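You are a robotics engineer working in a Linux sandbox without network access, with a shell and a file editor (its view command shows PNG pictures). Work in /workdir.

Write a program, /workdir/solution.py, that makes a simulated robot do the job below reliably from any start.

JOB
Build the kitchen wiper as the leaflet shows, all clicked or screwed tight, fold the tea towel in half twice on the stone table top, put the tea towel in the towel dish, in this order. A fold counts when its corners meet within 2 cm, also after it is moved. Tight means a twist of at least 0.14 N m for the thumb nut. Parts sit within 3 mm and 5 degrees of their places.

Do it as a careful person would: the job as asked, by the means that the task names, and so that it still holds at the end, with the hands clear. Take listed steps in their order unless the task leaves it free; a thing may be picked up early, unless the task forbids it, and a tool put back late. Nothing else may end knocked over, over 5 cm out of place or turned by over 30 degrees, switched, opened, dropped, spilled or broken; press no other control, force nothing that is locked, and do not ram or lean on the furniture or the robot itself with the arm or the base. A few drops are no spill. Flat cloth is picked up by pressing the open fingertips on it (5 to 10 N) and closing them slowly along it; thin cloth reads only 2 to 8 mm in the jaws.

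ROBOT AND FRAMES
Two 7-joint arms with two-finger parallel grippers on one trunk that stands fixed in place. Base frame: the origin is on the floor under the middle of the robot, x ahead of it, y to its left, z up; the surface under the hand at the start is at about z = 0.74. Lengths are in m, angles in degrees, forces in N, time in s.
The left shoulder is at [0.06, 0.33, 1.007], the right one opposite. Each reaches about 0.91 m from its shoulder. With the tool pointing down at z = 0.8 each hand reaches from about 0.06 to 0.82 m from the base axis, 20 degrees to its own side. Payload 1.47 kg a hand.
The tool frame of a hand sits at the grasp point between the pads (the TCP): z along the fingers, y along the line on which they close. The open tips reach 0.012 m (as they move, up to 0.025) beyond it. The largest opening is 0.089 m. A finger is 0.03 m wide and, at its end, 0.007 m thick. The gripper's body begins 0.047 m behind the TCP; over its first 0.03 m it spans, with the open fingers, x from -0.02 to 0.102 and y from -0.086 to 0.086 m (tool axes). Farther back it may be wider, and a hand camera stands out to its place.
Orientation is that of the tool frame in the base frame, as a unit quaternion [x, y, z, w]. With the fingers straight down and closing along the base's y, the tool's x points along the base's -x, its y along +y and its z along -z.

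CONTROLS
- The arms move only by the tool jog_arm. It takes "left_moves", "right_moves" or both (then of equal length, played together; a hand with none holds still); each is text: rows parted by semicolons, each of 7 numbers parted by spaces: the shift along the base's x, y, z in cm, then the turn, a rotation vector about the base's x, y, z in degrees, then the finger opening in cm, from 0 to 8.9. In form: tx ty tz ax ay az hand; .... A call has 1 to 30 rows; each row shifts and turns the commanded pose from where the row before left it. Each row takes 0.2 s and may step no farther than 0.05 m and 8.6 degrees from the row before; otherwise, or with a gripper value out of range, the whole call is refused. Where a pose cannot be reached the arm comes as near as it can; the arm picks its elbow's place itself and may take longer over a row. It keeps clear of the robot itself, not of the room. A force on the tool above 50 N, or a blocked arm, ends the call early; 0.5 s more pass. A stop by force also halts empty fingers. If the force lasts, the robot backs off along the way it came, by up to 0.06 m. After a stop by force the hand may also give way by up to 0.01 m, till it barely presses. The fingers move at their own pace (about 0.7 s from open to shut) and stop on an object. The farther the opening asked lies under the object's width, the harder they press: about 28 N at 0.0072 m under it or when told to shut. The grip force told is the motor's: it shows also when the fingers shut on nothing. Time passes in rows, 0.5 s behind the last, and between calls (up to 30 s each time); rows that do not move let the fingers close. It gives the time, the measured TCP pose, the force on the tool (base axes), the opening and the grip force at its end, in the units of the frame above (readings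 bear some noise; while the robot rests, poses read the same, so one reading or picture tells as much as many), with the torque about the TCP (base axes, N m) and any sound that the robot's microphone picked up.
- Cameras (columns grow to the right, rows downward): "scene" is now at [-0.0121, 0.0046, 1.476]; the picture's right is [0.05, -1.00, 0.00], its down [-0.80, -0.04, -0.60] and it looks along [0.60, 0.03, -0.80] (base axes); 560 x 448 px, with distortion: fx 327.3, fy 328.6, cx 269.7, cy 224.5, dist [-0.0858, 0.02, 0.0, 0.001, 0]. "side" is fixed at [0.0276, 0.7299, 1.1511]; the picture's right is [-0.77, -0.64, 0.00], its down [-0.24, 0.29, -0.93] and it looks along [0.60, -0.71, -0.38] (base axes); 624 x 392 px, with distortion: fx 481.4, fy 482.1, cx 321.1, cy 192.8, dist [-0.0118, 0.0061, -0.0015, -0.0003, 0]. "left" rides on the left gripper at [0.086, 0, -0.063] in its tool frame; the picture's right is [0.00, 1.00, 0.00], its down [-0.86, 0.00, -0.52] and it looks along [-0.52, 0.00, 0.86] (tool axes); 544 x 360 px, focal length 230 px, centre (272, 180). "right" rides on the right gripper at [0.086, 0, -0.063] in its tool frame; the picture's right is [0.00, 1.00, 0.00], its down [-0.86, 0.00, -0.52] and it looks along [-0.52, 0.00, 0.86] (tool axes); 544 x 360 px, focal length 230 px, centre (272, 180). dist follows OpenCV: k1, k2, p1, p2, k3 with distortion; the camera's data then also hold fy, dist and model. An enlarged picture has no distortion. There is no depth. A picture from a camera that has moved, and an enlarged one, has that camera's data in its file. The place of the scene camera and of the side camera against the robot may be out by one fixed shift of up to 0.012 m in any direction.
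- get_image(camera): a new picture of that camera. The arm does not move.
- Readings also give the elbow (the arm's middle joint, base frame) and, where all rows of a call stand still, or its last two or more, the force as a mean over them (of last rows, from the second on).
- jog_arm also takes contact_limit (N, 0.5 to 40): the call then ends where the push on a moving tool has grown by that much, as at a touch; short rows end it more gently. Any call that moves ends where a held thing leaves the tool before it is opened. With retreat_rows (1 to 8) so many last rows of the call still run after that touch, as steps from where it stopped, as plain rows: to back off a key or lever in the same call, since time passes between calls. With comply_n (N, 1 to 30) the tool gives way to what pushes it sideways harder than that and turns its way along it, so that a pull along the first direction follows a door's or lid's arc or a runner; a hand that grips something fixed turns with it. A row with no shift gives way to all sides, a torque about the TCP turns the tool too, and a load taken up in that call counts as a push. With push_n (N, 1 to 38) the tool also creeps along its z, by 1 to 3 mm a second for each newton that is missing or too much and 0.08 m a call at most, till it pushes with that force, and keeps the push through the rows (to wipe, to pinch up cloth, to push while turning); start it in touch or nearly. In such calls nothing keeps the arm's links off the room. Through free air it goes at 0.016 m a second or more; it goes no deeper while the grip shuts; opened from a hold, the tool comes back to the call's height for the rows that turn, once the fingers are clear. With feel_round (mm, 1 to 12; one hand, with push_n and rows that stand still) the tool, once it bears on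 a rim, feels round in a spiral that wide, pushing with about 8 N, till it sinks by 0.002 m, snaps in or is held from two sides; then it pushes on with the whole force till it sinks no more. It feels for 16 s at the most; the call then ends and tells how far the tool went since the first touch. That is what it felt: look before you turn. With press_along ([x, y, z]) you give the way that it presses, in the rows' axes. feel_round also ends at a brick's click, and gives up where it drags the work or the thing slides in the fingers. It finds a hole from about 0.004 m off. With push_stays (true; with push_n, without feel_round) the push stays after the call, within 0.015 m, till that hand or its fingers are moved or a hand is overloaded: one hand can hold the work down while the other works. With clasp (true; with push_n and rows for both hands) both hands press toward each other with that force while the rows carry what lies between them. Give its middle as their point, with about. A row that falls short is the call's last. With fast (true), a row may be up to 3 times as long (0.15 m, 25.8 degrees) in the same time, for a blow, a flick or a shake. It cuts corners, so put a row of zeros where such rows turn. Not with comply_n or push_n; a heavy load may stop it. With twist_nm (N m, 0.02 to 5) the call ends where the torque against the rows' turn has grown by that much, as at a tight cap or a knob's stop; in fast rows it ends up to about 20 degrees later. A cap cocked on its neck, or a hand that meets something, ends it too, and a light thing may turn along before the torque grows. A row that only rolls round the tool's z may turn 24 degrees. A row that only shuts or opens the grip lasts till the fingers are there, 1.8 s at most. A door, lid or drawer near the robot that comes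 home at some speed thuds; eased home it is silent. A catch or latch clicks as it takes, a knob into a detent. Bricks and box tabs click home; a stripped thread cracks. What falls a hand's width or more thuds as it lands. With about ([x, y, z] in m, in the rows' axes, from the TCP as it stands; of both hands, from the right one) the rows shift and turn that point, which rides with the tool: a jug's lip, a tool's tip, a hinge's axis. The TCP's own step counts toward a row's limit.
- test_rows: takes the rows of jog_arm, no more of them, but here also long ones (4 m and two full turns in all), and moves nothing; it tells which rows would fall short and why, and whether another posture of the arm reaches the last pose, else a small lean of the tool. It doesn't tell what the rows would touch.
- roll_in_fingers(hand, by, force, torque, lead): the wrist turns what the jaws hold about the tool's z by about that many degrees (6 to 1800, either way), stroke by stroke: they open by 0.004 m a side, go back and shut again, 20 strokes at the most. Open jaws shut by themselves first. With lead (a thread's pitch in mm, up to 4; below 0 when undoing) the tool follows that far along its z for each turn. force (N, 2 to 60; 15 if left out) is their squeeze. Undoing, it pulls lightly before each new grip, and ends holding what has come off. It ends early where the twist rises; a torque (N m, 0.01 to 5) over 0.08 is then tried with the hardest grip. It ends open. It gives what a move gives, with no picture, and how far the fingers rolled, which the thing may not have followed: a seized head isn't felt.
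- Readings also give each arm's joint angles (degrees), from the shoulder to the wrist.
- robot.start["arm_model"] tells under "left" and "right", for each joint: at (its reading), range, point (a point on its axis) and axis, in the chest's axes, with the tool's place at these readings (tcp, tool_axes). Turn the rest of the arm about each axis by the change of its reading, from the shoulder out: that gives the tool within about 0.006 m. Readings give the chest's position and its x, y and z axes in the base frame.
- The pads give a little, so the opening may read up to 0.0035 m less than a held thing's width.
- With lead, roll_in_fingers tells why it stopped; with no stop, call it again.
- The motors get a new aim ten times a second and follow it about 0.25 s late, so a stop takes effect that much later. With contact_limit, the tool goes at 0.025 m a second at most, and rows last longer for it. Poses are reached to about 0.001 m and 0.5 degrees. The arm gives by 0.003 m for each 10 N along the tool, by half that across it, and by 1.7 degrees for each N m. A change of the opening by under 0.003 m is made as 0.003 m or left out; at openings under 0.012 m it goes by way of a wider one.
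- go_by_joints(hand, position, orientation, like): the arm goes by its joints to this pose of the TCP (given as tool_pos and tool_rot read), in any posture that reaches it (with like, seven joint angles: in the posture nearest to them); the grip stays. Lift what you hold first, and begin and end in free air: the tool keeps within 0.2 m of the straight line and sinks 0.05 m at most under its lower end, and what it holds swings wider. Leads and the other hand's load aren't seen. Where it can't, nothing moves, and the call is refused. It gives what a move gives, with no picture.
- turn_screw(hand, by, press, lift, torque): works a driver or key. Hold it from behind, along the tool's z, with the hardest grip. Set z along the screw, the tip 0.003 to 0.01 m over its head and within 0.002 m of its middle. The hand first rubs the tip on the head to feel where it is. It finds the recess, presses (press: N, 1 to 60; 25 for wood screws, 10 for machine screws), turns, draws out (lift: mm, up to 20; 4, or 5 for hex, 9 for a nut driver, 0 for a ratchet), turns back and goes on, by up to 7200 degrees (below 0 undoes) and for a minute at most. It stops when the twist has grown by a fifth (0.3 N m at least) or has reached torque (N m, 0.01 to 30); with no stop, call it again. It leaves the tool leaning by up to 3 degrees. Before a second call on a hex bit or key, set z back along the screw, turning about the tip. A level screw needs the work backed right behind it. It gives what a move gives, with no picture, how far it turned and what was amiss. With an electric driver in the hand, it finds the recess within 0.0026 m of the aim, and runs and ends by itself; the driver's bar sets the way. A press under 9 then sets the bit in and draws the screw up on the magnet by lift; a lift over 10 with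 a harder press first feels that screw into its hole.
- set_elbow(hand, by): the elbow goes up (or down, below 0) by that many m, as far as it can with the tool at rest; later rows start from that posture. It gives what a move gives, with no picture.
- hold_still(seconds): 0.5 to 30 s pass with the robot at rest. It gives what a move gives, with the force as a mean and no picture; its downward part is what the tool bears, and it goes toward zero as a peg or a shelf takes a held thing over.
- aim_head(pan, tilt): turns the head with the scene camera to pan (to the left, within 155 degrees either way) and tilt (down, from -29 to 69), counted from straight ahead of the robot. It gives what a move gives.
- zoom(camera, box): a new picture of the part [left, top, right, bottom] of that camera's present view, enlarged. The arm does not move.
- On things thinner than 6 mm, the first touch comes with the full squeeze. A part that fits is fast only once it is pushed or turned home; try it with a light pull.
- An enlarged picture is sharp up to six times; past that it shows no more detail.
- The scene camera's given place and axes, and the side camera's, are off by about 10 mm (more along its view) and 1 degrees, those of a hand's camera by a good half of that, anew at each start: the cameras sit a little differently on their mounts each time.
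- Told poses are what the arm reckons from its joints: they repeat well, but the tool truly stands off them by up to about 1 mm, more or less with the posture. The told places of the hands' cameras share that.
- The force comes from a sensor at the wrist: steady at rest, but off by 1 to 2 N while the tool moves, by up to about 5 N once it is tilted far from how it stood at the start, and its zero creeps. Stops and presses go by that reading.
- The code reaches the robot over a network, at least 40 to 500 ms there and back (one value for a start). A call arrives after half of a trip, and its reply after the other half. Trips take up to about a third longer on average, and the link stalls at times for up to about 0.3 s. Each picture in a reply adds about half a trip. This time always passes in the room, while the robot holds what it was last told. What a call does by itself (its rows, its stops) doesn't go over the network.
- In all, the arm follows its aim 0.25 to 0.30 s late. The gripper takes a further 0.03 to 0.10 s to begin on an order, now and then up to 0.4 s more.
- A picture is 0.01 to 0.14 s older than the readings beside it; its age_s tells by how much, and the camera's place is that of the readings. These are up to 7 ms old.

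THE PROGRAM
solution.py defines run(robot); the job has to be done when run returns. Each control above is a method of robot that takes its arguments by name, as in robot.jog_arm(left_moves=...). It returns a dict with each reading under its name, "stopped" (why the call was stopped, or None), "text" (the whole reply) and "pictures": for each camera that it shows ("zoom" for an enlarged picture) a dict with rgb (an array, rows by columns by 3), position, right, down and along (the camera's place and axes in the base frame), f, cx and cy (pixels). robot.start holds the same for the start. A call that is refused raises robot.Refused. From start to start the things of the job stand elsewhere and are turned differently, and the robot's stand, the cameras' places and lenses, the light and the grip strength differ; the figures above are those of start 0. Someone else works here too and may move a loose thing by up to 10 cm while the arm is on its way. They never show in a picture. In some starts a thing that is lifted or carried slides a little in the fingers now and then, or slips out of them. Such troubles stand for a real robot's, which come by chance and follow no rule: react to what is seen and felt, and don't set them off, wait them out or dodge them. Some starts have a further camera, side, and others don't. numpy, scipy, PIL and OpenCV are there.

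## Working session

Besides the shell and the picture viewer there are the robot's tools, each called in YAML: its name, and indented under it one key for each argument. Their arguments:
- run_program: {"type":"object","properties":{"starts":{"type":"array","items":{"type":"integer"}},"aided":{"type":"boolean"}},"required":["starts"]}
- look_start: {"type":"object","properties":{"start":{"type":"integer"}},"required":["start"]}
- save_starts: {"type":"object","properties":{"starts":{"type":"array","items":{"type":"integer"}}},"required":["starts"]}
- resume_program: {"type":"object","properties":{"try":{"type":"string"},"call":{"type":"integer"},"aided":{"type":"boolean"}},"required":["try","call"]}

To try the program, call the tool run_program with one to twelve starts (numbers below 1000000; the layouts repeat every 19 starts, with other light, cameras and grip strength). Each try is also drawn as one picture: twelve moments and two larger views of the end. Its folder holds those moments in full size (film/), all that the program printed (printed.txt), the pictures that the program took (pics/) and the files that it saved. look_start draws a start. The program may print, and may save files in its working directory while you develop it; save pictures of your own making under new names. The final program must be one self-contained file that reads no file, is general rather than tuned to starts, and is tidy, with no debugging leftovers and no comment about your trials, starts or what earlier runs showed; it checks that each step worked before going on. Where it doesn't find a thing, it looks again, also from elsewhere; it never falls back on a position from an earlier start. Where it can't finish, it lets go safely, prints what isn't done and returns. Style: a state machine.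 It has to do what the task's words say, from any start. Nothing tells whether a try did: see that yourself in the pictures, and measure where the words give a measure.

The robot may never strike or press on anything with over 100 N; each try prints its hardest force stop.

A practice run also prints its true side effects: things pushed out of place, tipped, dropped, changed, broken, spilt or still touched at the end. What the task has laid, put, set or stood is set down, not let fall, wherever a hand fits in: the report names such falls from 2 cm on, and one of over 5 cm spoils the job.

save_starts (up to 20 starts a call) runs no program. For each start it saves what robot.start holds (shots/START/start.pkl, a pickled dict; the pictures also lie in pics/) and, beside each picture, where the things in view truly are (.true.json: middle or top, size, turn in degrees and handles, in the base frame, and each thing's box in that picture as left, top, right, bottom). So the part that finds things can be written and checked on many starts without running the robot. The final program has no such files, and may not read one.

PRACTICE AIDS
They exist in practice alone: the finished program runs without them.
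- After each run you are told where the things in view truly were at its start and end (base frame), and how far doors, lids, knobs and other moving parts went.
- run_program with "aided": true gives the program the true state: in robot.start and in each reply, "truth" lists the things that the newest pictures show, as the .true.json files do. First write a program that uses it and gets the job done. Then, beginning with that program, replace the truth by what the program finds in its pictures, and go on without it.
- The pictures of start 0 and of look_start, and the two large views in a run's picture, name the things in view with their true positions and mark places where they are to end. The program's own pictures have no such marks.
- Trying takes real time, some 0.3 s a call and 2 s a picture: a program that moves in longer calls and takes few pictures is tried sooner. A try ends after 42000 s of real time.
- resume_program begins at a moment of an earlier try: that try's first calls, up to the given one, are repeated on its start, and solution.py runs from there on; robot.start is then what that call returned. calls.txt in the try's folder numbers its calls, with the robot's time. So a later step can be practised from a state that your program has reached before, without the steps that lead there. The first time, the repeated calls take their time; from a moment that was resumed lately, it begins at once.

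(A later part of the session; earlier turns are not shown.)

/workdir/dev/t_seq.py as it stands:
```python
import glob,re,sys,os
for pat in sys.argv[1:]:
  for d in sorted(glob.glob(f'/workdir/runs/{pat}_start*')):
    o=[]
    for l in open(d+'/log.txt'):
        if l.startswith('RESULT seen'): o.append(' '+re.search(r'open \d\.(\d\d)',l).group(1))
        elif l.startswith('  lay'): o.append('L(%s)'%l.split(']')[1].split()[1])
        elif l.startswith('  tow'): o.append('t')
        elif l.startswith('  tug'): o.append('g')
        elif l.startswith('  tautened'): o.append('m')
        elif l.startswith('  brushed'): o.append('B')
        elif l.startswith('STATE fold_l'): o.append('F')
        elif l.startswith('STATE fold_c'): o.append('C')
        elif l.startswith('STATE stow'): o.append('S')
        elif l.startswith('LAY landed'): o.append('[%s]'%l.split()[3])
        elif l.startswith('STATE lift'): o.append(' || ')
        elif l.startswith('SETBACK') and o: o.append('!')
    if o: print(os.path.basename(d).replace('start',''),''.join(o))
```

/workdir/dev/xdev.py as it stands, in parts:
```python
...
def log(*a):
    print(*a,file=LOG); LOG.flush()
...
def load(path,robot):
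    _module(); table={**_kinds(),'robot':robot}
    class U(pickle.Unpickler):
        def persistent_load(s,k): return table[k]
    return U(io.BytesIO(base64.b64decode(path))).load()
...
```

run_program:
  starts: [145,164,183,202,169,131,163,111,193,195,197,199]
  aided: true

```text
start 145: the program ran to its end; ended at 1604 s after 880 calls; force stops 0; side effects: none; picture: runs/079_start145/film.png
truly, at the start (base frame, m): wiper head middle [0.472, -0.028, 0.757], turned -91.0 degrees; rubber strip middle [0.385, -0.005, 0.746], turned -87.0 degrees; clamp bar middle [0.578, 0.091, 0.744], turned -97.0 degrees; wiper handle middle [0.505, 0.287, 0.754], turned -87.0 degrees; black button middle [0.535, 0.357, 0.745], turned 157.0 degrees; black button middle [0.457, 0.438, 0.745], turned 96.0 degrees; black button middle [0.365, 0.194, 0.745], turned -179.0 degrees; black button middle [0.441, 0.4, 0.745], turned 10.0 degrees; thumb nut middle [0.765, 0.315, 0.746], turned -172.0 degrees; thumb nut middle [0.54, 0.397, 0.746], turned -106.0 degrees; grip pad middle [0.667, 0.0, 0.745], turned 113.0 degrees; grip pad middle [0.731, 0.224, 0.745], turned -150.0 degrees; hanging eyelet middle [0.665, 0.274, 0.749], turned 126.0 degrees; tea towel middle [0.583, -0.149, 0.756], its own corners [[0.557, -0.076, 0.741], [0.534, -0.114, 0.769], [0.641, -0.301, 0.741], [0.683, -0.105, 0.741]], 37% lying open; stone table top top [0.69, -0.05, 0.74], turned -90.0 degrees; towel dish top [0.555, -0.493, 0.744], turned -86.0 degrees
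truly, at the end (base frame, m): wiper head middle [0.477, 0.387, 0.757], turned 0.0 degrees; rubber strip middle [0.476, 0.383, 0.753], turned 0.0 degrees; clamp bar middle [0.476, 0.388, 0.755], turned 0.0 degrees; wiper handle middle [0.477, 0.48, 0.755], turned 0.0 degrees; black button middle [0.545, 0.387, 0.765], turned -163.0 degrees; black button middle [0.585, 0.387, 0.765], turned 125.0 degrees; black button middle [0.409, 0.387, 0.765], turned -100.0 degrees; black button middle [0.369, 0.387, 0.765], turned 61.0 degrees; thumb nut middle [0.501, 0.387, 0.77], turned -108.0 degrees; thumb nut middle [0.453, 0.387, 0.77], turned -61.0 degrees; grip pad middle [0.478, 0.525, 0.769], turned -178.0 degrees; grip pad middle [0.477, 0.489, 0.769], turned -100.0 degrees; hanging eyelet middle [0.478, 0.573, 0.756], turned 175.0 degrees; tea towel middle [0.551, -0.49, 0.748], its own corners [[0.467, -0.427, 0.746], [0.47, -0.427, 0.745], [0.466, -0.435, 0.753], [0.465, -0.439, 0.753]], 27% lying open; stone table top top [0.69, -0.05, 0.74], turned -90.0 degrees; towel dish top [0.555, -0.493, 0.744], turned -86.0 degrees
The wiper is built, and the folded tea towel lies in its dish.

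start 164: the program ran to its end; ended at 1493 s after 953 calls; force stops 0; side effects: none; picture: runs/079_start164/film.png
truly, at the start (base frame, m): wiper head middle [0.472, -0.028, 0.757], turned -91.0 degrees; rubber strip middle [0.385, -0.005, 0.746], turned -87.0 degrees; clamp bar middle [0.578, 0.091, 0.744], turned -97.0 degrees; wiper handle middle [0.505, 0.287, 0.754], turned -87.0 degrees; black button middle [0.535, 0.357, 0.745], turned 157.0 degrees; black button middle [0.457, 0.438, 0.745], turned 96.0 degrees; black button middle [0.365, 0.194, 0.745], turned -179.0 degrees; black button middle [0.441, 0.4, 0.745], turned 10.0 degrees; thumb nut middle [0.765, 0.315, 0.746], turned -172.0 degrees; thumb nut middle [0.54, 0.397, 0.746], turned -106.0 degrees; grip pad middle [0.667, 0.0, 0.745], turned 113.0 degrees; grip pad middle [0.731, 0.224, 0.745], turned -150.0 degrees; hanging eyelet middle [0.665, 0.274, 0.749], turned 126.0 degrees; tea towel middle [0.583, -0.149, 0.756], its own corners [[0.557, -0.076, 0.741], [0.534, -0.114, 0.769], [0.641, -0.301, 0.741], [0.683, -0.105, 0.741]], 37% lying open; stone table top top [0.69, -0.05, 0.74], turned -90.0 degrees; towel dish top [0.555, -0.493, 0.744], turned -86.0 degrees
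truly, at the end (base frame, m): wiper head middle [0.476, 0.386, 0.757], turned 0.0 degrees; rubber strip middle [0.477, 0.382, 0.753], turned 0.0 degrees; clamp bar middle [0.477, 0.387, 0.755], turned 0.0 degrees; wiper handle middle [0.477, 0.48, 0.755], turned 0.0 degrees; black button middle [0.544, 0.386, 0.765], turned -164.0 degrees; black button middle [0.584, 0.386, 0.765], turned 116.0 degrees; black button middle [0.408, 0.386, 0.765], turned -100.0 degrees; black button middle [0.368, 0.386, 0.765], turned 60.0 degrees; thumb nut middle [0.5, 0.386, 0.77], turned -120.0 degrees; thumb nut middle [0.452, 0.386, 0.77], turned -65.0 degrees; grip pad middle [0.477, 0.488, 0.769], turned -168.0 degrees; grip pad middle [0.477, 0.524, 0.769], turned -90.0 degrees; hanging eyelet middle [0.477, 0.572, 0.756], turned -173.0 degrees; tea towel middle [0.551, -0.491, 0.748], its own corners [[0.464, -0.432, 0.746], [0.471, -0.43, 0.745], [0.467, -0.433, 0.751], [0.462, -0.437, 0.752]], 27% lying open; stone table top top [0.69, -0.05, 0.74], turned -90.0 degrees; towel dish top [0.555, -0.493, 0.744], turned -86.0 degrees
The wiper is built, and the folded tea towel lies in its dish.

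start 183: the program ran to its end; ended at 1928 s after 1097 calls; force stops 0; side effects: none; picture: runs/079_start183/film.png
truly, at the start (base frame, m): wiper head middle [0.472, -0.028, 0.757], turned -91.0 degrees; rubber strip middle [0.385, -0.005, 0.746], turned -87.0 degrees; clamp bar middle [0.578, 0.091, 0.744], turned -97.0 degrees; wiper handle middle [0.505, 0.287, 0.754], turned -87.0 degrees; black button middle [0.535, 0.357, 0.745], turned 157.0 degrees; black button middle [0.457, 0.438, 0.745], turned 96.0 degrees; black button middle [0.365, 0.194, 0.745], turned -179.0 degrees; black button middle [0.441, 0.4, 0.745], turned 10.0 degrees; thumb nut middle [0.765, 0.315, 0.746], turned -172.0 degrees; thumb nut middle [0.54, 0.397, 0.746], turned -106.0 degrees; grip pad middle [0.667, 0.0, 0.745], turned 113.0 degrees; grip pad middle [0.731, 0.224, 0.745], turned -150.0 degrees; hanging eyelet middle [0.665, 0.274, 0.749], turned 126.0 degrees; tea towel middle [0.583, -0.149, 0.756], its own corners [[0.557, -0.076, 0.741], [0.534, -0.114, 0.769], [0.641, -0.301, 0.741], [0.683, -0.105, 0.741]], 37% lying open; stone table top top [0.69, -0.05, 0.74], turned -90.0 degrees; towel dish top [0.555, -0.493, 0.744], turned -86.0 degrees
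truly, at the end (base frame, m): wiper head middle [0.471, 0.385, 0.757], turned 0.0 degrees; rubber strip middle [0.471, 0.381, 0.753], turned 0.0 degrees; clamp bar middle [0.471, 0.384, 0.755], turned 0.0 degrees; wiper handle middle [0.472, 0.478, 0.755], turned 0.0 degrees; black button middle [0.539, 0.385, 0.765], turned -163.0 degrees; black button middle [0.579, 0.385, 0.765], turned 126.0 degrees; black button middle [0.403, 0.384, 0.765], turned -100.0 degrees; black button middle [0.363, 0.384, 0.765], turned 61.0 degrees; thumb nut middle [0.495, 0.385, 0.77], turned -113.0 degrees; thumb nut middle [0.447, 0.384, 0.77], turned -70.0 degrees; grip pad middle [0.472, 0.522, 0.769], turned -167.0 degrees; grip pad middle [0.472, 0.486, 0.769], turned -99.0 degrees; hanging eyelet middle [0.472, 0.57, 0.756], turned -170.0 degrees; tea towel middle [0.577, -0.009, 0.743], its own corners [[0.664, -0.101, 0.741], [0.735, 0.125, 0.741], [0.383, 0.089, 0.741], [0.436, -0.163, 0.744]], 87% lying open; stone table top top [0.69, -0.05, 0.74], turned -90.0 degrees; towel dish top [0.555, -0.493, 0.744], turned -86.0 degrees
TMAX
Not done: the first fold, the second fold, putting the tea towel in its dish.

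start 202: the program ran to its end; ended at 1661 s after 1084 calls; force stops 0; side effects: none; picture: runs/079_start202/film.png
truly, at the start (base frame, m): wiper head middle [0.472, -0.028, 0.757], turned -91.0 degrees; rubber strip middle [0.385, -0.005, 0.746], turned -87.0 degrees; clamp bar middle [0.578, 0.091, 0.744], turned -97.0 degrees; wiper handle middle [0.505, 0.287, 0.754], turned -87.0 degrees; black button middle [0.535, 0.357, 0.745], turned 157.0 degrees; black button middle [0.457, 0.438, 0.745], turned 96.0 degrees; black button middle [0.365, 0.194, 0.745], turned -179.0 degrees; black button middle [0.441, 0.4, 0.745], turned 10.0 degrees; thumb nut middle [0.765, 0.315, 0.746], turned -172.0 degrees; thumb nut middle [0.54, 0.397, 0.746], turned -106.0 degrees; grip pad middle [0.667, 0.0, 0.745], turned 113.0 degrees; grip pad middle [0.731, 0.224, 0.745], turned -150.0 degrees; hanging eyelet middle [0.665, 0.274, 0.749], turned 126.0 degrees; tea towel middle [0.583, -0.149, 0.756], its own corners [[0.557, -0.076, 0.741], [0.534, -0.114, 0.769], [0.641, -0.301, 0.741], [0.683, -0.105, 0.741]], 37% lying open; stone table top top [0.69, -0.05, 0.74], turned -90.0 degrees; towel dish top [0.555, -0.493, 0.744], turned -86.0 degrees
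truly, at the end (base frame, m): wiper head middle [0.474, 0.385, 0.757], turned 1.0 degrees; rubber strip middle [0.474, 0.381, 0.753], turned 1.0 degrees; clamp bar middle [0.474, 0.385, 0.755], turned 1.0 degrees; wiper handle middle [0.475, 0.479, 0.755], turned 0.0 degrees; black button middle [0.542, 0.386, 0.765], turned -162.0 degrees; black button middle [0.582, 0.387, 0.765], turned 125.0 degrees; black button middle [0.406, 0.384, 0.765], turned -98.0 degrees; black button middle [0.366, 0.384, 0.765], turned 61.0 degrees; thumb nut middle [0.498, 0.386, 0.77], turned -111.0 degrees; thumb nut middle [0.45, 0.385, 0.77], turned -65.0 degrees; grip pad middle [0.475, 0.523, 0.769], turned -178.0 degrees; grip pad middle [0.475, 0.487, 0.769], turned -98.0 degrees; hanging eyelet middle [0.475, 0.571, 0.756], turned 175.0 degrees; tea towel middle [0.55, -0.489, 0.748], its own corners [[0.465, -0.428, 0.747], [0.468, -0.428, 0.745], [0.464, -0.433, 0.749], [0.464, -0.434, 0.747]], 28% lying open; stone table top top [0.69, -0.05, 0.74], turned -90.0 degrees; towel dish top [0.555, -0.493, 0.744], turned -86.0 degrees
The wiper is built, and the folded tea towel lies in its dish.

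start 169: the program ran to its end; ended at 2336 s after 1417 calls; force stops 0; side effects: none; picture: runs/079_start169/film.png
truly, at the start (base frame, m): wiper head middle [0.533, 0.084, 0.757], turned -95.0 degrees; rubber strip middle [0.441, 0.094, 0.746], turned -89.0 degrees; clamp bar middle [0.703, 0.062, 0.744], turned -114.0 degrees; wiper handle middle [0.553, 0.305, 0.754], turned -82.0 degrees; black button middle [0.712, 0.372, 0.745], turned -157.0 degrees; black button middle [0.762, 0.218, 0.745], turned 35.0 degrees; black button middle [0.821, 0.209, 0.745], turned 80.0 degrees; black button middle [0.826, 0.156, 0.745], turned 148.0 degrees; thumb nut middle [0.822, 0.274, 0.746], turned -89.0 degrees; thumb nut middle [0.413, 0.293, 0.746], turned 79.0 degrees; grip pad middle [0.398, 0.244, 0.745], turned -171.0 degrees; grip pad middle [0.864, -0.004, 0.745], turned 90.0 degrees; hanging eyelet middle [0.718, 0.208, 0.749], turned -105.0 degrees; tea towel middle [0.623, -0.177, 0.756], its own corners [[0.587, -0.095, 0.741], [0.547, -0.157, 0.755], [0.71, -0.285, 0.741], [0.751, -0.141, 0.741]], 36% lying open; stone table top top [0.74, -0.05, 0.74], turned -90.0 degrees; towel dish top [0.659, -0.486, 0.744], turned -77.0 degrees
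truly, at the end (base frame, m): wiper head middle [0.693, 0.385, 0.757], turned 180.0 degrees; rubber strip middle [0.692, 0.381, 0.753], turned 0.0 degrees; clamp bar middle [0.693, 0.384, 0.755], turned 180.0 degrees; wiper handle middle [0.693, 0.479, 0.755], turned 0.0 degrees; black button middle [0.761, 0.385, 0.765], turned 104.0 degrees; black button middle [0.625, 0.385, 0.765], turned -76.0 degrees; black button middle [0.801, 0.385, 0.765], turned -1.0 degrees; black button middle [0.585, 0.385, 0.765], turned 48.0 degrees; thumb nut middle [0.717, 0.385, 0.77], turned -144.0 degrees; thumb nut middle [0.669, 0.385, 0.77], turned 46.0 degrees; grip pad middle [0.693, 0.487, 0.769], turned 151.0 degrees; grip pad middle [0.692, 0.523, 0.769], turned 59.0 degrees; hanging eyelet middle [0.692, 0.571, 0.756], turned -106.0 degrees; tea towel middle [0.656, -0.488, 0.748], its own corners [[0.564, -0.439, 0.749], [0.562, -0.449, 0.749], [0.562, -0.444, 0.746], [0.566, -0.441, 0.745]], 27% lying open; stone table top top [0.74, -0.05, 0.74], turned -90.0 degrees; towel dish top [0.659, -0.486, 0.744], turned -77.0 degrees
Setback in FIT_PART: the clamp bar slipped out of the fingers.
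Setback in FIT_PART: the wiper handle slipped out of the fingers.
Setback in FIT_PART: the hanging eyelet does not go on.
Setback in LOOK_AT_TOWEL: jog_arm was refused: row 1 steps farther than a row can; nothing moved.
The wiper is built, and the folded tea towel lies in its dish.

start 131: the program ran to its end; ended at 2011 s after 1270 calls; force stops 0; side effects: none; picture: runs/079_start131/film.png
truly, at the start (base frame, m): wiper head middle [0.533, 0.084, 0.757], turned -95.0 degrees; rubber strip middle [0.441, 0.094, 0.746], turned -89.0 degrees; clamp bar middle [0.703, 0.062, 0.744], turned -114.0 degrees; wiper handle middle [0.553, 0.305, 0.754], turned -82.0 degrees; black button middle [0.712, 0.372, 0.745], turned -157.0 degrees; black button middle [0.762, 0.218, 0.745], turned 35.0 degrees; black button middle [0.821, 0.209, 0.745], turned 80.0 degrees; black button middle [0.826, 0.156, 0.745], turned 148.0 degrees; thumb nut middle [0.822, 0.274, 0.746], turned -89.0 degrees; thumb nut middle [0.413, 0.293, 0.746], turned 79.0 degrees; grip pad middle [0.398, 0.244, 0.745], turned -171.0 degrees; grip pad middle [0.864, -0.004, 0.745], turned 90.0 degrees; hanging eyelet middle [0.718, 0.208, 0.749], turned -105.0 degrees; tea towel middle [0.623, -0.177, 0.756], its own corners [[0.587, -0.095, 0.741], [0.547, -0.157, 0.755], [0.71, -0.285, 0.741], [0.751, -0.141, 0.741]], 36% lying open; stone table top top [0.74, -0.05, 0.74], turned -90.0 degrees; towel dish top [0.659, -0.486, 0.744], turned -77.0 degrees
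truly, at the end (base frame, m): wiper head middle [0.689, 0.384, 0.757], turned 178.0 degrees; rubber strip middle [0.689, 0.38, 0.753], turned -2.0 degrees; clamp bar middle [0.689, 0.384, 0.755], turned 178.0 degrees; wiper handle middle [0.69, 0.478, 0.755], turned 0.0 degrees; black button middle [0.757, 0.382, 0.765], turned 93.0 degrees; black button middle [0.621, 0.386, 0.765], turned -77.0 degrees; black button middle [0.797, 0.38, 0.765], turned -12.0 degrees; black button middle [0.581, 0.387, 0.765], turned 46.0 degrees; thumb nut middle [0.713, 0.383, 0.77], turned -116.0 degrees; thumb nut middle [0.665, 0.385, 0.77], turned 52.0 degrees; grip pad middle [0.69, 0.486, 0.769], turned 179.0 degrees; grip pad middle [0.69, 0.522, 0.769], turned 90.0 degrees; hanging eyelet middle [0.69, 0.57, 0.756], turned -117.0 degrees; tea towel middle [0.486, 0.036, 0.746], its own corners [[0.581, 0.177, 0.759], [0.524, -0.045, 0.741], [0.472, -0.135, 0.744], [0.572, -0.012, 0.746]], 44% lying open; stone table top top [0.74, -0.05, 0.74], turned -90.0 degrees; towel dish top [0.659, -0.486, 0.744], turned -77.0 degrees
Setback in TAKE_PART: the thumb nut slipped out of the fingers.
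TMAX
Not done: the first fold, the second fold, putting the tea towel in its dish.

start 163: the program ran to its end; ended at 1848 s after 1098 calls; force stops 0; side effects: none; picture: runs/079_start163/film.png
truly, at the start (base frame, m): wiper head middle [0.376, 0.017, 0.757], turned -92.0 degrees; rubber strip middle [0.296, 0.163, 0.746], turned -101.0 degrees; clamp bar middle [0.604, 0.166, 0.744], turned -65.0 degrees; wiper handle middle [0.409, 0.383, 0.754], turned -101.0 degrees; black button middle [0.472, 0.532, 0.745], turned -167.0 degrees; black button middle [0.414, 0.467, 0.745], turned -115.0 degrees; black button middle [0.511, 0.061, 0.745], turned -73.0 degrees; black button middle [0.492, 0.16, 0.745], turned -23.0 degrees; thumb nut middle [0.636, 0.345, 0.746], turned -17.0 degrees; thumb nut middle [0.599, 0.395, 0.746], turned 157.0 degrees; grip pad middle [0.46, -0.01, 0.745], turned -85.0 degrees; grip pad middle [0.466, 0.115, 0.745], turned -112.0 degrees; hanging eyelet middle [0.39, 0.168, 0.749], turned 163.0 degrees; tea towel middle [0.507, -0.131, 0.755], its own corners [[0.47, -0.039, 0.741], [0.431, -0.129, 0.744], [0.569, -0.274, 0.741], [0.628, -0.093, 0.741]], 38% lying open; stone table top top [0.59, 0.0, 0.74], turned -90.0 degrees; towel dish top [0.476, -0.46, 0.744], turned -110.0 degrees
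truly, at the end (base frame, m): wiper head middle [0.498, 0.537, 0.757], turned 46.0 degrees; rubber strip middle [0.495, 0.541, 0.753], turned -135.0 degrees; clamp bar middle [0.498, 0.538, 0.755], turned 46.0 degrees; wiper handle middle [0.564, 0.471, 0.755], turned -135.0 degrees; black button middle [0.422, 0.46, 0.765], turned -79.0 degrees; black button middle [0.573, 0.615, 0.765], turned -49.0 degrees; black button middle [0.545, 0.586, 0.765], turned 53.0 degrees; black button middle [0.45, 0.489, 0.765], turned 103.0 degrees; thumb nut middle [0.514, 0.555, 0.77], turned 26.0 degrees; thumb nut middle [0.481, 0.52, 0.77], turned -178.0 degrees; grip pad middle [0.595, 0.44, 0.769], turned -49.0 degrees; grip pad middle [0.57, 0.465, 0.769], turned -56.0 degrees; hanging eyelet middle [0.629, 0.406, 0.756], turned -172.0 degrees; tea towel middle [0.474, -0.455, 0.748], its own corners [[0.405, -0.38, 0.75], [0.4, -0.382, 0.75], [0.404, -0.375, 0.747], [0.408, -0.378, 0.745]], 27% lying open; stone table top top [0.59, 0.0, 0.74], turned -90.0 degrees; towel dish top [0.476, -0.46, 0.744], turned -110.0 degrees
Setback in TAKE_PART: the fingers missed the thumb nut.
Setback in NEXT_STEP: the wiper is no longer where it was.
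Setback in TAKE_PART: the grip pad is no longer where it was.
Setback in FIT_PART: the grip pad does not sit well in the fingers.
The wiper is built, and the folded tea towel lies in its dish.

start 111: the program ran to its end; ended at 1656 s after 951 calls; force stops 0; side effects: none; picture: runs/079_start111/film.png
truly, at the start (base frame, m): wiper head middle [0.45, 0.135, 0.757], turned -90.0 degrees; rubber strip middle [0.38, 0.081, 0.746], turned -83.0 degrees; clamp bar middle [0.63, 0.113, 0.744], turned -94.0 degrees; wiper handle middle [0.503, 0.353, 0.754], turned -90.0 degrees; black button middle [0.355, 0.54, 0.745], turned -107.0 degrees; black button middle [0.357, 0.403, 0.745], turned 57.0 degrees; black button middle [0.556, 0.456, 0.745], turned 22.0 degrees; black button middle [0.388, 0.476, 0.745], turned 69.0 degrees; thumb nut middle [0.349, 0.28, 0.746], turned 142.0 degrees; thumb nut middle [0.514, 0.075, 0.746], turned 85.0 degrees; grip pad middle [0.621, -0.039, 0.745], turned 74.0 degrees; grip pad middle [0.562, 0.107, 0.745], turned 92.0 degrees; hanging eyelet middle [0.559, 0.222, 0.749], turned 80.0 degrees; tea towel middle [0.545, -0.135, 0.755], its own corners [[0.497, -0.034, 0.741], [0.465, -0.105, 0.741], [0.609, -0.286, 0.741], [0.666, -0.107, 0.741]], 41% lying open; stone table top top [0.64, 0.0, 0.74], turned -90.0 degrees; towel dish top [0.495, -0.45, 0.744], turned -111.0 degrees
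truly, at the end (base frame, m): wiper head middle [0.563, 0.474, 0.757], turned -45.0 degrees; rubber strip middle [0.559, 0.471, 0.753], turned -45.0 degrees; clamp bar middle [0.562, 0.473, 0.755], turned -45.0 degrees; wiper handle middle [0.629, 0.541, 0.755], turned -45.0 degrees; black button middle [0.639, 0.398, 0.765], turned -132.0 degrees; black button middle [0.514, 0.522, 0.765], turned 72.0 degrees; black button middle [0.611, 0.426, 0.765], turned 16.0 degrees; black button middle [0.486, 0.55, 0.765], turned 84.0 degrees; thumb nut middle [0.58, 0.457, 0.77], turned 155.0 degrees; thumb nut middle [0.546, 0.491, 0.77], turned 144.0 degrees; grip pad middle [0.66, 0.572, 0.769], turned 129.0 degrees; grip pad middle [0.635, 0.546, 0.769], turned 137.0 degrees; hanging eyelet middle [0.694, 0.606, 0.756], turned 117.0 degrees; tea towel middle [0.493, -0.445, 0.748], its own corners [[0.425, -0.366, 0.749], [0.423, -0.368, 0.748], [0.426, -0.366, 0.746], [0.43, -0.366, 0.745]], 27% lying open; stone table top top [0.64, 0.0, 0.74], turned -90.0 degrees; towel dish top [0.495, -0.45, 0.744], turned -111.0 degrees
The wiper is built, and the folded tea towel lies in its dish.

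start 193: the program ran to its end; ended at 2072 s after 1104 calls; force stops 0; side effects: none; picture: runs/079_start193/film.png
truly, at the start (base frame, m): wiper head middle [0.421, 0.115, 0.757], turned -90.0 degrees; rubber strip middle [0.361, 0.15, 0.746], turned -90.0 degrees; clamp bar middle [0.574, 0.152, 0.744], turned -82.0 degrees; wiper handle middle [0.456, 0.377, 0.754], turned -86.0 degrees; black button middle [0.368, 0.477, 0.745], turned 75.0 degrees; black button middle [0.509, 0.242, 0.745], turned -174.0 degrees; black button middle [0.687, 0.379, 0.745], turned 129.0 degrees; black button middle [0.308, 0.106, 0.745], turned 1.0 degrees; thumb nut middle [0.638, 0.428, 0.746], turned 131.0 degrees; thumb nut middle [0.637, 0.216, 0.746], turned -91.0 degrees; grip pad middle [0.708, 0.172, 0.745], turned 66.0 degrees; grip pad middle [0.476, 0.072, 0.745], turned 89.0 degrees; hanging eyelet middle [0.56, 0.54, 0.749], turned -153.0 degrees; tea towel middle [0.55, -0.116, 0.755], its own corners [[0.525, -0.025, 0.741], [0.486, -0.098, 0.741], [0.62, -0.236, 0.741], [0.649, -0.071, 0.741]], 37% lying open; stone table top top [0.64, 0.0, 0.74], turned -90.0 degrees; towel dish top [0.527, -0.444, 0.744], turned -98.0 degrees
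truly, at the end (base frame, m): wiper head middle [0.56, 0.477, 0.757], turned -46.0 degrees; rubber strip middle [0.557, 0.474, 0.753], turned -45.0 degrees; clamp bar middle [0.559, 0.477, 0.755], turned -45.0 degrees; wiper handle middle [0.626, 0.542, 0.755], turned -45.0 degrees; black button middle [0.484, 0.554, 0.765], turned 79.0 degrees; black button middle [0.607, 0.428, 0.765], turned -150.0 degrees; black button middle [0.635, 0.399, 0.765], turned 132.0 degrees; black button middle [0.512, 0.525, 0.765], turned 65.0 degrees; thumb nut middle [0.576, 0.459, 0.77], turned 128.0 degrees; thumb nut middle [0.543, 0.494, 0.77], turned -50.0 degrees; grip pad middle [0.657, 0.574, 0.769], turned 41.0 degrees; grip pad middle [0.632, 0.548, 0.769], turned 116.0 degrees; hanging eyelet middle [0.691, 0.607, 0.756], turned -161.0 degrees; tea towel middle [0.522, -0.442, 0.748], its own corners [[0.441, -0.377, 0.753], [0.439, -0.38, 0.753], [0.443, -0.375, 0.746], [0.445, -0.375, 0.745]], 27% lying open; stone table top top [0.64, 0.0, 0.74], turned -90.0 degrees; towel dish top [0.527, -0.444, 0.744], turned -98.0 degrees
Setback in LAY_PART_DOWN: the grip pad slipped out of the fingers.
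Setback in FOLD_CROSSWISE: the fingers did not catch both layers of the towel evenly.
The wiper is built, and the folded tea towel lies in its dish.

start 195: the program ran to its end; ended at 1872 s after 1167 calls; force stops 0; side effects: none; picture: runs/079_start195/film.png
truly, at the start (base frame, m): wiper head middle [0.446, 0.073, 0.757], turned -94.0 degrees; rubber strip middle [0.345, -0.047, 0.746], turned -75.0 degrees; clamp bar middle [0.598, 0.036, 0.744], turned -81.0 degrees; wiper handle middle [0.428, 0.288, 0.754], turned -88.0 degrees; black button middle [0.367, 0.421, 0.745], turned -46.0 degrees; black button middle [0.341, 0.124, 0.745], turned -37.0 degrees; black button middle [0.694, 0.105, 0.745], turned -165.0 degrees; black button middle [0.59, 0.402, 0.745], turned 100.0 degrees; thumb nut middle [0.66, 0.146, 0.746], turned -90.0 degrees; thumb nut middle [0.637, 0.356, 0.746], turned -6.0 degrees; grip pad middle [0.51, 0.056, 0.745], turned 51.0 degrees; grip pad middle [0.68, 0.033, 0.745], turned -161.0 degrees; hanging eyelet middle [0.55, 0.412, 0.749], turned 122.0 degrees; tea towel middle [0.612, -0.17, 0.754], its own corners [[0.564, -0.081, 0.741], [0.553, -0.192, 0.744], [0.633, -0.351, 0.741], [0.732, -0.162, 0.741]], 42% lying open; stone table top top [0.64, -0.05, 0.74], turned -90.0 degrees; towel dish top [0.6, -0.483, 0.744], turned -89.0 degrees
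truly, at the end (base frame, m): wiper head middle [0.428, 0.386, 0.757], turned 0.0 degrees; rubber strip middle [0.427, 0.382, 0.753], turned 0.0 degrees; clamp bar middle [0.427, 0.386, 0.755], turned 0.0 degrees; wiper handle middle [0.428, 0.48, 0.755], turned 0.0 degrees; black button middle [0.32, 0.386, 0.765], turned 15.0 degrees; black button middle [0.36, 0.386, 0.765], turned 74.0 degrees; black button middle [0.496, 0.387, 0.765], turned -146.0 degrees; black button middle [0.536, 0.387, 0.765], turned 169.0 degrees; thumb nut middle [0.404, 0.386, 0.77], turned -6.0 degrees; thumb nut middle [0.452, 0.386, 0.77], turned 44.0 degrees; grip pad middle [0.428, 0.488, 0.769], turned 153.0 degrees; grip pad middle [0.427, 0.524, 0.769], turned -11.0 degrees; hanging eyelet middle [0.427, 0.572, 0.756], turned -178.0 degrees; tea towel middle [0.534, -0.008, 0.744], its own corners [[0.443, -0.201, 0.741], [0.593, -0.165, 0.741], [0.645, 0.176, 0.741], [0.407, 0.138, 0.753]], 86% lying open; stone table top top [0.64, -0.05, 0.74], turned -90.0 degrees; towel dish top [0.6, -0.483, 0.744], turned -89.0 degrees
TMAX
Not done: the first fold, the second fold, putting the tea towel in its dish.

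start 197: the program ran to its end; ended at 2146 s after 1328 calls; force stops 0; side effects: none; picture: runs/079_start197/film.png
truly, at the start (base frame, m): wiper head middle [0.52, -0.029, 0.757], turned -94.0 degrees; rubber strip middle [0.443, -0.21, 0.746], turned -87.0 degrees; clamp bar middle [0.647, -0.012, 0.744], turned 82.0 degrees; wiper handle middle [0.562, 0.199, 0.754], turned -71.0 degrees; black button middle [0.751, 0.202, 0.745], turned 143.0 degrees; black button middle [0.7, 0.334, 0.745], turned -82.0 degrees; black button middle [0.74, 0.166, 0.745], turned 11.0 degrees; black button middle [0.35, 0.061, 0.745], turned 160.0 degrees; thumb nut middle [0.395, 0.18, 0.746], turned -156.0 degrees; thumb nut middle [0.725, 0.29, 0.746], turned 53.0 degrees; grip pad middle [0.412, 0.096, 0.745], turned 39.0 degrees; grip pad middle [0.745, -0.141, 0.745], turned -175.0 degrees; hanging eyelet middle [0.73, 0.051, 0.749], turned -124.0 degrees; tea towel middle [0.595, -0.285, 0.755], its own corners [[0.547, -0.184, 0.741], [0.515, -0.255, 0.741], [0.659, -0.436, 0.741], [0.716, -0.257, 0.741]], 41% lying open; stone table top top [0.69, -0.15, 0.74], turned -90.0 degrees; towel dish top [0.607, -0.598, 0.744], turned -81.0 degrees
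truly, at the end (base frame, m): wiper head middle [0.625, 0.279, 0.757], turned 179.0 degrees; rubber strip middle [0.625, 0.276, 0.753], turned -1.0 degrees; clamp bar middle [0.625, 0.28, 0.755], turned 179.0 degrees; wiper handle middle [0.626, 0.373, 0.755], turned 0.0 degrees; black button middle [0.517, 0.28, 0.765], turned 130.0 degrees; black button middle [0.733, 0.278, 0.765], turned -123.0 degrees; black button middle [0.693, 0.279, 0.765], turned 1.0 degrees; black button middle [0.557, 0.28, 0.765], turned 139.0 degrees; thumb nut middle [0.601, 0.28, 0.77], turned -167.0 degrees; thumb nut middle [0.649, 0.279, 0.77], turned 18.0 degrees; grip pad middle [0.626, 0.381, 0.769], turned 49.0 degrees; grip pad middle [0.626, 0.417, 0.769], turned -165.0 degrees; hanging eyelet middle [0.625, 0.465, 0.756], turned -128.0 degrees; tea towel middle [0.606, -0.598, 0.748], its own corners [[0.516, -0.547, 0.746], [0.519, -0.545, 0.745], [0.515, -0.547, 0.749], [0.513, -0.548, 0.747]], 26% lying open; stone table top top [0.69, -0.15, 0.74], turned -90.0 degrees; towel dish top [0.607, -0.598, 0.744], turned -81.0 degrees
Setback in STOW_TOWEL: the fingers did not catch the four layers of the towel evenly.
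The wiper is built, and the folded tea towel lies in its dish.

start 199: the program ran to its end; ended at 2028 s after 1138 calls; force stops 0; side effects: none; picture: runs/079_start199/film.png
truly, at the start (base frame, m): wiper head middle [0.526, -0.05, 0.757], turned -93.0 degrees; rubber strip middle [0.461, 0.0, 0.746], turned -90.0 degrees; clamp bar middle [0.763, -0.115, 0.744], turned 22.0 degrees; wiper handle middle [0.52, 0.289, 0.754], turned 19.0 degrees; black button middle [0.421, 0.147, 0.745], turned 153.0 degrees; black button middle [0.415, 0.192, 0.745], turned 102.0 degrees; black button middle [0.601, -0.056, 0.745], turned 106.0 degrees; black button middle [0.637, 0.082, 0.745], turned -97.0 degrees; thumb nut middle [0.741, 0.029, 0.746], turned 137.0 degrees; thumb nut middle [0.398, 0.056, 0.746], turned -14.0 degrees; grip pad middle [0.701, 0.247, 0.745], turned 154.0 degrees; grip pad middle [0.641, -0.012, 0.745], turned 147.0 degrees; hanging eyelet middle [0.761, 0.23, 0.749], turned 116.0 degrees; tea towel middle [0.645, -0.285, 0.755], its own corners [[0.597, -0.184, 0.741], [0.565, -0.255, 0.741], [0.709, -0.436, 0.741], [0.766, -0.257, 0.741]], 41% lying open; stone table top top [0.74, -0.15, 0.74], turned -90.0 degrees; towel dish top [0.63, -0.602, 0.744], turned -74.0 degrees
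truly, at the end (base frame, m): wiper head middle [0.539, 0.369, 0.757], turned -90.0 degrees; rubber strip middle [0.536, 0.369, 0.753], turned -90.0 degrees; clamp bar middle [0.54, 0.369, 0.755], turned 90.0 degrees; wiper handle middle [0.632, 0.37, 0.755], turned -90.0 degrees; black button middle [0.539, 0.301, 0.765], turned 152.0 degrees; black button middle [0.539, 0.437, 0.765], turned 113.0 degrees; black button middle [0.539, 0.261, 0.765], turned 106.0 degrees; black button middle [0.539, 0.477, 0.765], turned -76.0 degrees; thumb nut middle [0.539, 0.345, 0.77], turned 137.0 degrees; thumb nut middle [0.539, 0.393, 0.77], turned 9.0 degrees; grip pad middle [0.64, 0.37, 0.769], turned 144.0 degrees; grip pad middle [0.676, 0.369, 0.769], turned 157.0 degrees; hanging eyelet middle [0.725, 0.369, 0.756], turned -178.0 degrees; tea towel middle [0.573, -0.001, 0.744], its own corners [[0.381, 0.085, 0.741], [0.407, -0.093, 0.742], [0.734, -0.085, 0.741], [0.66, 0.061, 0.741]], 78% lying open; stone table top top [0.74, -0.15, 0.74], turned -90.0 degrees; towel dish top [0.63, -0.602, 0.744], turned -74.0 degrees
TMAX
Not done: the first fold, the second fold, putting the tea towel in its dish.
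```

```bash
cd /workdir/dev; python3 t_seq.py 079 2>&1 | cut -c1-260; python3 - <<'EOF'
import glob,numpy as np,re,itertools
D=lambda t:round(1000*max(np.linalg.norm(a-b) for a,b in itertools.combinations(t,2)))
for d in sorted(glob.glob('/workdir/runs/079*')):
    ps=sorted(glob.glob(d+'/s*_plan.npz')); T=[np.load(p)['true'] for p in ps]; i=-1
    for l in open(d+'/log.txt'):
        if l.startswith('RESULT seen'): i+=1
        if 'flattened' in l and i+2<len(T):
            print(d[-3:],'gap',D(T[i]),D(T[i+1]),D(T[i+2]),'z',[round(1000*np.ptp(t[:,2])) for t in T[i:i+3]],'moved',(np.linalg.norm((T[i+1]-T[i])[:,:2],axis=1)*1000).round())
EOF
grep -n -B9 -A6 "steps farther" ../runs/079_start169/log.txt | cut -c1-190; grep -n "def rows" -A16 p1_motion.py; grep -n "def poses_between" -A22 p1_motion.py
```

```text
079_111  39g 45L(3) 81L(115) 90m 90L(-6) 86m 89m 89t 88t 90L(-79) 00m 00FL(0) 50C[7] 26 26S[8] 25
079_131  36g 40gt 50L(-5) 88m 88t 84L(-33) 96m 98m 98FL(2) 50C[9] 25 25S[11] 26 || L(-98) 25 || L(-181) 34g 34t 34t 34t 35t 36L(-64) 11 || L(-64) 24 || L(-19) 23 || L(99) 43
079_145  36g 39L(-2) 95t 94L(43) 96m 96L(91) 96m 99m 99FL(-86) 49C[14] 24 24S[15] 25
079_163  37g 43L(2) 99FL(-84) 50C[12] 26 26S[17] 26 || L(-79) 46L(-1) 97m 99m 99FL(3) 50C[9] 26 26S[10] 26
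079_164  36g 39L(-1) 86t 91L(33) 92m 91L(-92) 85m 85L(81) 87m 88m 93m 99FL(-3) 50C[12] 24 24S[13] 24
079_169  36g 41gt 50L(33) 89t 90m 91m 92t 92L(-69) 99m 99FL(-1)! 50C[9] 25 25S[10] 26 || L(-99) 25 || L(170) 25 || L(-160) 49g 50L(11) 98m 99FL(1) 50C[10] 25 25S[9] 26
079_183  36g 39L(-2) 94m 92B 92t 95t 92B 92L(92) 88m 89m 90t 91L(66) 92m 92L(89) 91B 94B 94t 94m 94m 93m 93t 93t 93L(-31) 86
079_193  36g 41L(-6) 95m 94m 93t 94L(-66) 99m 99FL(0) 50C! 49L(-4) 53g 60g 61L(103) 91m 99FL(-83) 50C[15] 26 26S[10] 25
079_195  41t 51L(-32) 84m 99m 99FL(-82) 50C[10] 25 25S[9] 26 || L(-94) 24 || L(170) 31t 32t 31t 31L(32) 42t 45t 49g 49g 53t 54t 53t 53L(-83) 76g 85L(-3) 84
079_197  40g 46t 50L(-21) 98m 99FL(87) 50C[9] 24 24S! 24S[5] 24 || L(-97) 23 || L(-6) 49L(10) 58g 62L(-2) 63g 63g 63t 62L(-47) 00m 00m 00FL(-2) 50C[7] 24 24S[7] 24
079_199  39g 44t 49L(-34) 95t 95t 97m 98m 98FL(-24) 49C[9] 25 25S[9] 26 || L(-101) 26 || L(-169) 23 || L(-3) 30t 30t 30L(35) 36g 37g 39t 39t 39L(-26) 77
079_202  36g 39L(-1) 99FL(-89) 49C[10] 26 26S[9] 25 || L(-92) 24 || L(-7) 47L(20) 51t 52L(93) 98m 99m 99FL(0) 50C[10] 24 24S[9] 24
111 gap 7 7 8 z [3, 3, 4] moved [1. 1. 1. 1.]
131 gap 8 8 10 z [5, 5, 6] moved [0. 0. 1. 0.]
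145 gap 14 14 15 z [9, 8, 8] moved [1. 1. 1. 1.]
163 gap 12 10 17 z [3, 3, 4] moved [1. 1. 1. 1.]
163 gap 9 9 10 z [5, 5, 5] moved [1. 1. 0. 0.]
164 gap 12 12 13 z [7, 6, 7] moved [1. 1. 0. 1.]
169 gap 9 9 9 z [6, 6, 6] moved [0. 1. 1. 1.]
169 gap 10 10 10 z [4, 3, 4] moved [0. 0. 0. 1.]
193 gap 15 13 11 z [8, 8, 8] moved [1. 0. 1. 1.]
195 gap 10 10 9 z [9, 8, 7] moved [0. 1. 0. 0.]
197 gap 9 8 10 z [3, 3, 3] moved [0. 1. 0. 0.]
197 gap 7 7 7 z [3, 3, 4] moved [1. 1. 1. 2.]
199 gap 8 8 8 z [5, 5, 6] moved [0. 0. 0. 0.]
202 gap 10 9 8 z [6, 6, 6] moved [1. 1. 0. 0.]
202 gap 10 10 8 z [3, 3, 4] moved [0. 1. 0. 1.]
1330-925 t1526.5 jog_ l 4  [0.4397 0.1574 0.7944] y90.1 l44.6 F [ 0.1 -0.1  0.3] Tz 0.02 g 0.0144 0.0 J33/-5 
1331-925 t1526.5 jog_ r 4  [ 0.4396 -0.1585  0.7946] y-89.5 l44.8 F [ 1.3 -1.4  0.4] Tz 0.07 g 0.0144 0.0 J134/-107 
1332-926 t1528.0 jog_ l 4  [0.4404 0.1575 0.8241] y90.1 l44.5 F [ 0.3 -0.3  0.2] Tz 0.03 g 0.0144 0.0 J32/-6 
1333-926 t1528.0 jog_ r 4  [ 0.4398 -0.1584  0.8243] y-89.6 l44.8 F [ 0.9 -2.   0.4] Tz 0.13 g 0.0144 0.1 J131/-104 
1334-CHECKPOINT 926 look_at_towel
1335-STATE look_at_towel 12 
1336-927 t1531.4 jog_ l 13  [0.36   0.4198 1.0504] y100.0 l0.3 F [-0.1  0.1  0.1] Tz 0.01 g 0.0144 0.1 J41/-39 
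1337-928 t1533.4 go_b l 1  [0.3602 0.4197 1.0499] y100.0 l0.3 F [-0.1 -0.2  0.3] Tz 0.02 g 0.0144 0.1 J-15/-1 
1338-929 t1539.9 jog_ r 30  [ 0.3621 -0.4358  1.0433] y108.8 l2.7 F [0.6 0.  0.4] Tz -0.07 g 0.0144 0.2 J49/-118 right hand out of reach, approached as far as the arm can: row 29 (row 29: jo
1339:SETBACK jog_arm was refused: row 1 steps farther than a row can; nothing moved
1340-CHECKPOINT 929 recover
1341-STATE recover 12 
1342-   wiper [0.692 0.385 0.74 ] 0.0 0.0 []
1343-CHECKPOINT 929 find_dish
1344-STATE find_dish 12 
1345-930 t1545.3 go_b r 1  [ 0.3605 -0.45    1.0505] y99.8 l0.1 F [0.6 0.1 0.1] Tz -0.06 g 0.0144 0.0 J-22/0 
131:    def rows(self, poses, openings=None):
132-        text = []
133-        for before, after, opening in zip([self.aim] + poses, poses, openings or itertools.repeat(self.opening)):
134-            numbers = [*100 * (after.pos - before.pos),
135-                       *rotation_vector(after.axes @ before.axes.T), 100 * opening]
136-            text.append(" ".join(f"{number:.4f}" for number in numbers))
137-        return "; ".join(text)
138-
139-    def move(self, *goals, step=ROW_SHIFT, opening=None, **options):
140-        if opening is not None:
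141-            self.opening = min(opening, WIDE_OPEN)
142-        return self.body.play({self: self.path(goals, step)}, **options)
143-
144-    def stay(self, rows=1, opening=None, **options):
145-        if opening is not None:
146-            self.opening = min(opening, WIDE_OPEN)
147-        return self.body.play({self: [self.aim] * rows}, **options)
113:    def poses_between(self, start, goal, step, least=1):
114-        (yaw, lean), (goal_yaw, goal_lean) = yaw_and_lean(start), yaw_and_lean(goal)
115-        turn = wrap(goal_yaw - yaw)
116-        turn += 360.0 * round((self.roll(goal) - self.roll(start) - turn) / 360.0)
117-        angle = math.hypot(turn, np.linalg.norm(goal_lean - lean)) * (1 + start.tilt / 200)
118-        count = max(least, math.ceil(np.linalg.norm(goal.pos - start.pos) / step),
119-                    math.ceil(angle / ROW_TURN))
120-        return [tool_frame(start.pos + t * (goal.pos - start.pos), yaw + t * turn,
121-                           lean + t * (goal_lean - lean))
122-                for t in np.arange(1, count + 1) / count]
123-
124-    def path(self, goals, step=ROW_SHIFT):
125-        """Poses, a row apart, through the goals; each goal is held for a row."""
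126-        poses = [self.aim]
127-        for goal in goals:
128-            poses += self.poses_between(poses[-1], goal, step) + [goal]
129-        return poses[1:-1]
130-
131-    def rows(self, poses, openings=None):
132-        text = []
133-        for before, after, opening in zip([self.aim] + poses, poses, openings or itertools.repeat(self.opening)):
134-            numbers = [*100 * (after.pos - before.pos),
135-                       *rotation_vector(after.axes @ before.axes.T), 100 * opening]
```

```bash
cd /workdir/dev; ls; cat mk.sh; grep -n "def \|^class " p72_fold.py
```

```text
after.py
cyc.py
e.py
ends.py
g1.pkl
g2.pkl
geo.pkl
geo1.py
geo2.py
geo3.py
geo4.py
hauls.py
holds.py
kin.py
lg.sh
lib.py
looks.py
mk.sh
mont.py
old10
old11
old12
old13
old14
old4
old5
old6
old7
old8
old9
p0_head.py
p1_motion.py
p2_vision.py
p3_parts.py
p4_bench.py
p5_hands.py
p6_wiper.py
p70_cloth.py
p71_towel.py
p72_fold.py
p8_survey.py
p9_job.py
res.sh
stows.py
sub.py
sumry.sh
t_118.py
t_134.py
t_134b.py
t_134c.py
t_145.py
t_a.py
t_b.py
t_blade.py
t_c.py
t_cl.py
t_d.py
t_d2.py
t_d96.py
t_dec.py
t_det.py
t_dish.py
t_e.py
t_ear.py
t_ear2.py
t_ear3.py
t_env.py
t_eye.py
t_f.py
t_f2.py
t_fake.py
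t_ff.py
t_g.py
t_geo.py
t_gr.py
t_grain.py
t_h.py
t_h2.py
t_h3.py
t_i.py
t_j.py
t_k.py
t_lay.py
t_lift.py
t_lo.py
t_loss.py
t_mt.py
t_nut.py
t_pin.py
t_seq.py
t_show.py
t_site.py
t_sp.py
t_srch.py
t_st0.py
t_st1.py
t_st2.py
t_sz.py
t_tow.py
t_tw0.py
t_tw1.py
t_unused.py
t_wb.py
t_wb2.py
x1.py
x2.py
x3.py
x4.py
x5.py
x6.py
x7.py
x8.py
x_base.py
xdev.py
xe.py
xh.py
xj.py
xk.py
xl.py
xo.py
xo_flip.py
xo_inj.py
xo_lift.py
xs.py
xt.py
#!/bin/bash
# mk.sh files... ; CK=path embeds a checkpoint; without files: the tidy final (debug lines stripped)
cd /workdir/dev
if [ $# -gt 0 ]; then cat p[0-9]*.py "$@" > ../solution.py
  if [ -n "$CK" ]; then echo "CK='$(base64 -w0 /workdir/runs/$CK)'" >> ../solution.py; else echo "CK=None" >> ../solution.py; fi
else cat p[0-9]*.py | grep -v -E '^\s+(log|draw|shot|seen|gaps)\(' > ../solution.py; fi
python3 -m py_compile ../solution.py
14:def cells(points):
19:def lays_from(holds, sides=(-90,), **style):
25:class Folder:
28:    def __init__(self, hands):
41:    def cloth(self):
45:    def towards_free_corners(self):
48:    def views_of(self, place):
59:    def cloth_in(self, views, place):
70:    def look(self):
90:    def find_dish(self):
93:    def map_table(self):
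100:    def has_room(self, points, overhang=np.inf):
105:    def best_lay(self, kinds, width, best_course=None):
131:    def middle_cost(self, prints):
138:    def pinch_places(self, edge):
151:    def spread(self, edge):
164:    def tug(self, edge):
176:    def overhangs(self):
179:    def tow_strokes(self):
191:    def tow_troubles(self, tows, overhang):
200:    def strains(self, places, to_spread):
207:    def tow(self, places, to_spread=False):
237:    def lifting_places(self):
248:    def lift_out(self):
262:    def appeal(self, edge):
272:    def open_up(self):
282:    def brush_corner(self):
290:    def slack_lines(self, corners):
302:    def tauten(self, corners, line, slacks):
311:    def smooth(self):
322:    def can_be_smoothed(self):
332:    def lies_flat(self):
336:    def crease_places(self, inset):
343:    def fold_lengthwise(self):
356:    def excess(self):
366:    def over_dish(self, points, margin=0.0):
371:    def share_in_dish(self):
374:    def best_haul(self, grips, goals, height):
387:    def haul_onto_table(self, grips):
393:    def haul(self, haul):
399:    def check_ridge(self, thickest):
405:    def fold_crosswise(self):
430:    def flatten_corners(self):
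438:    def stow(self):
```

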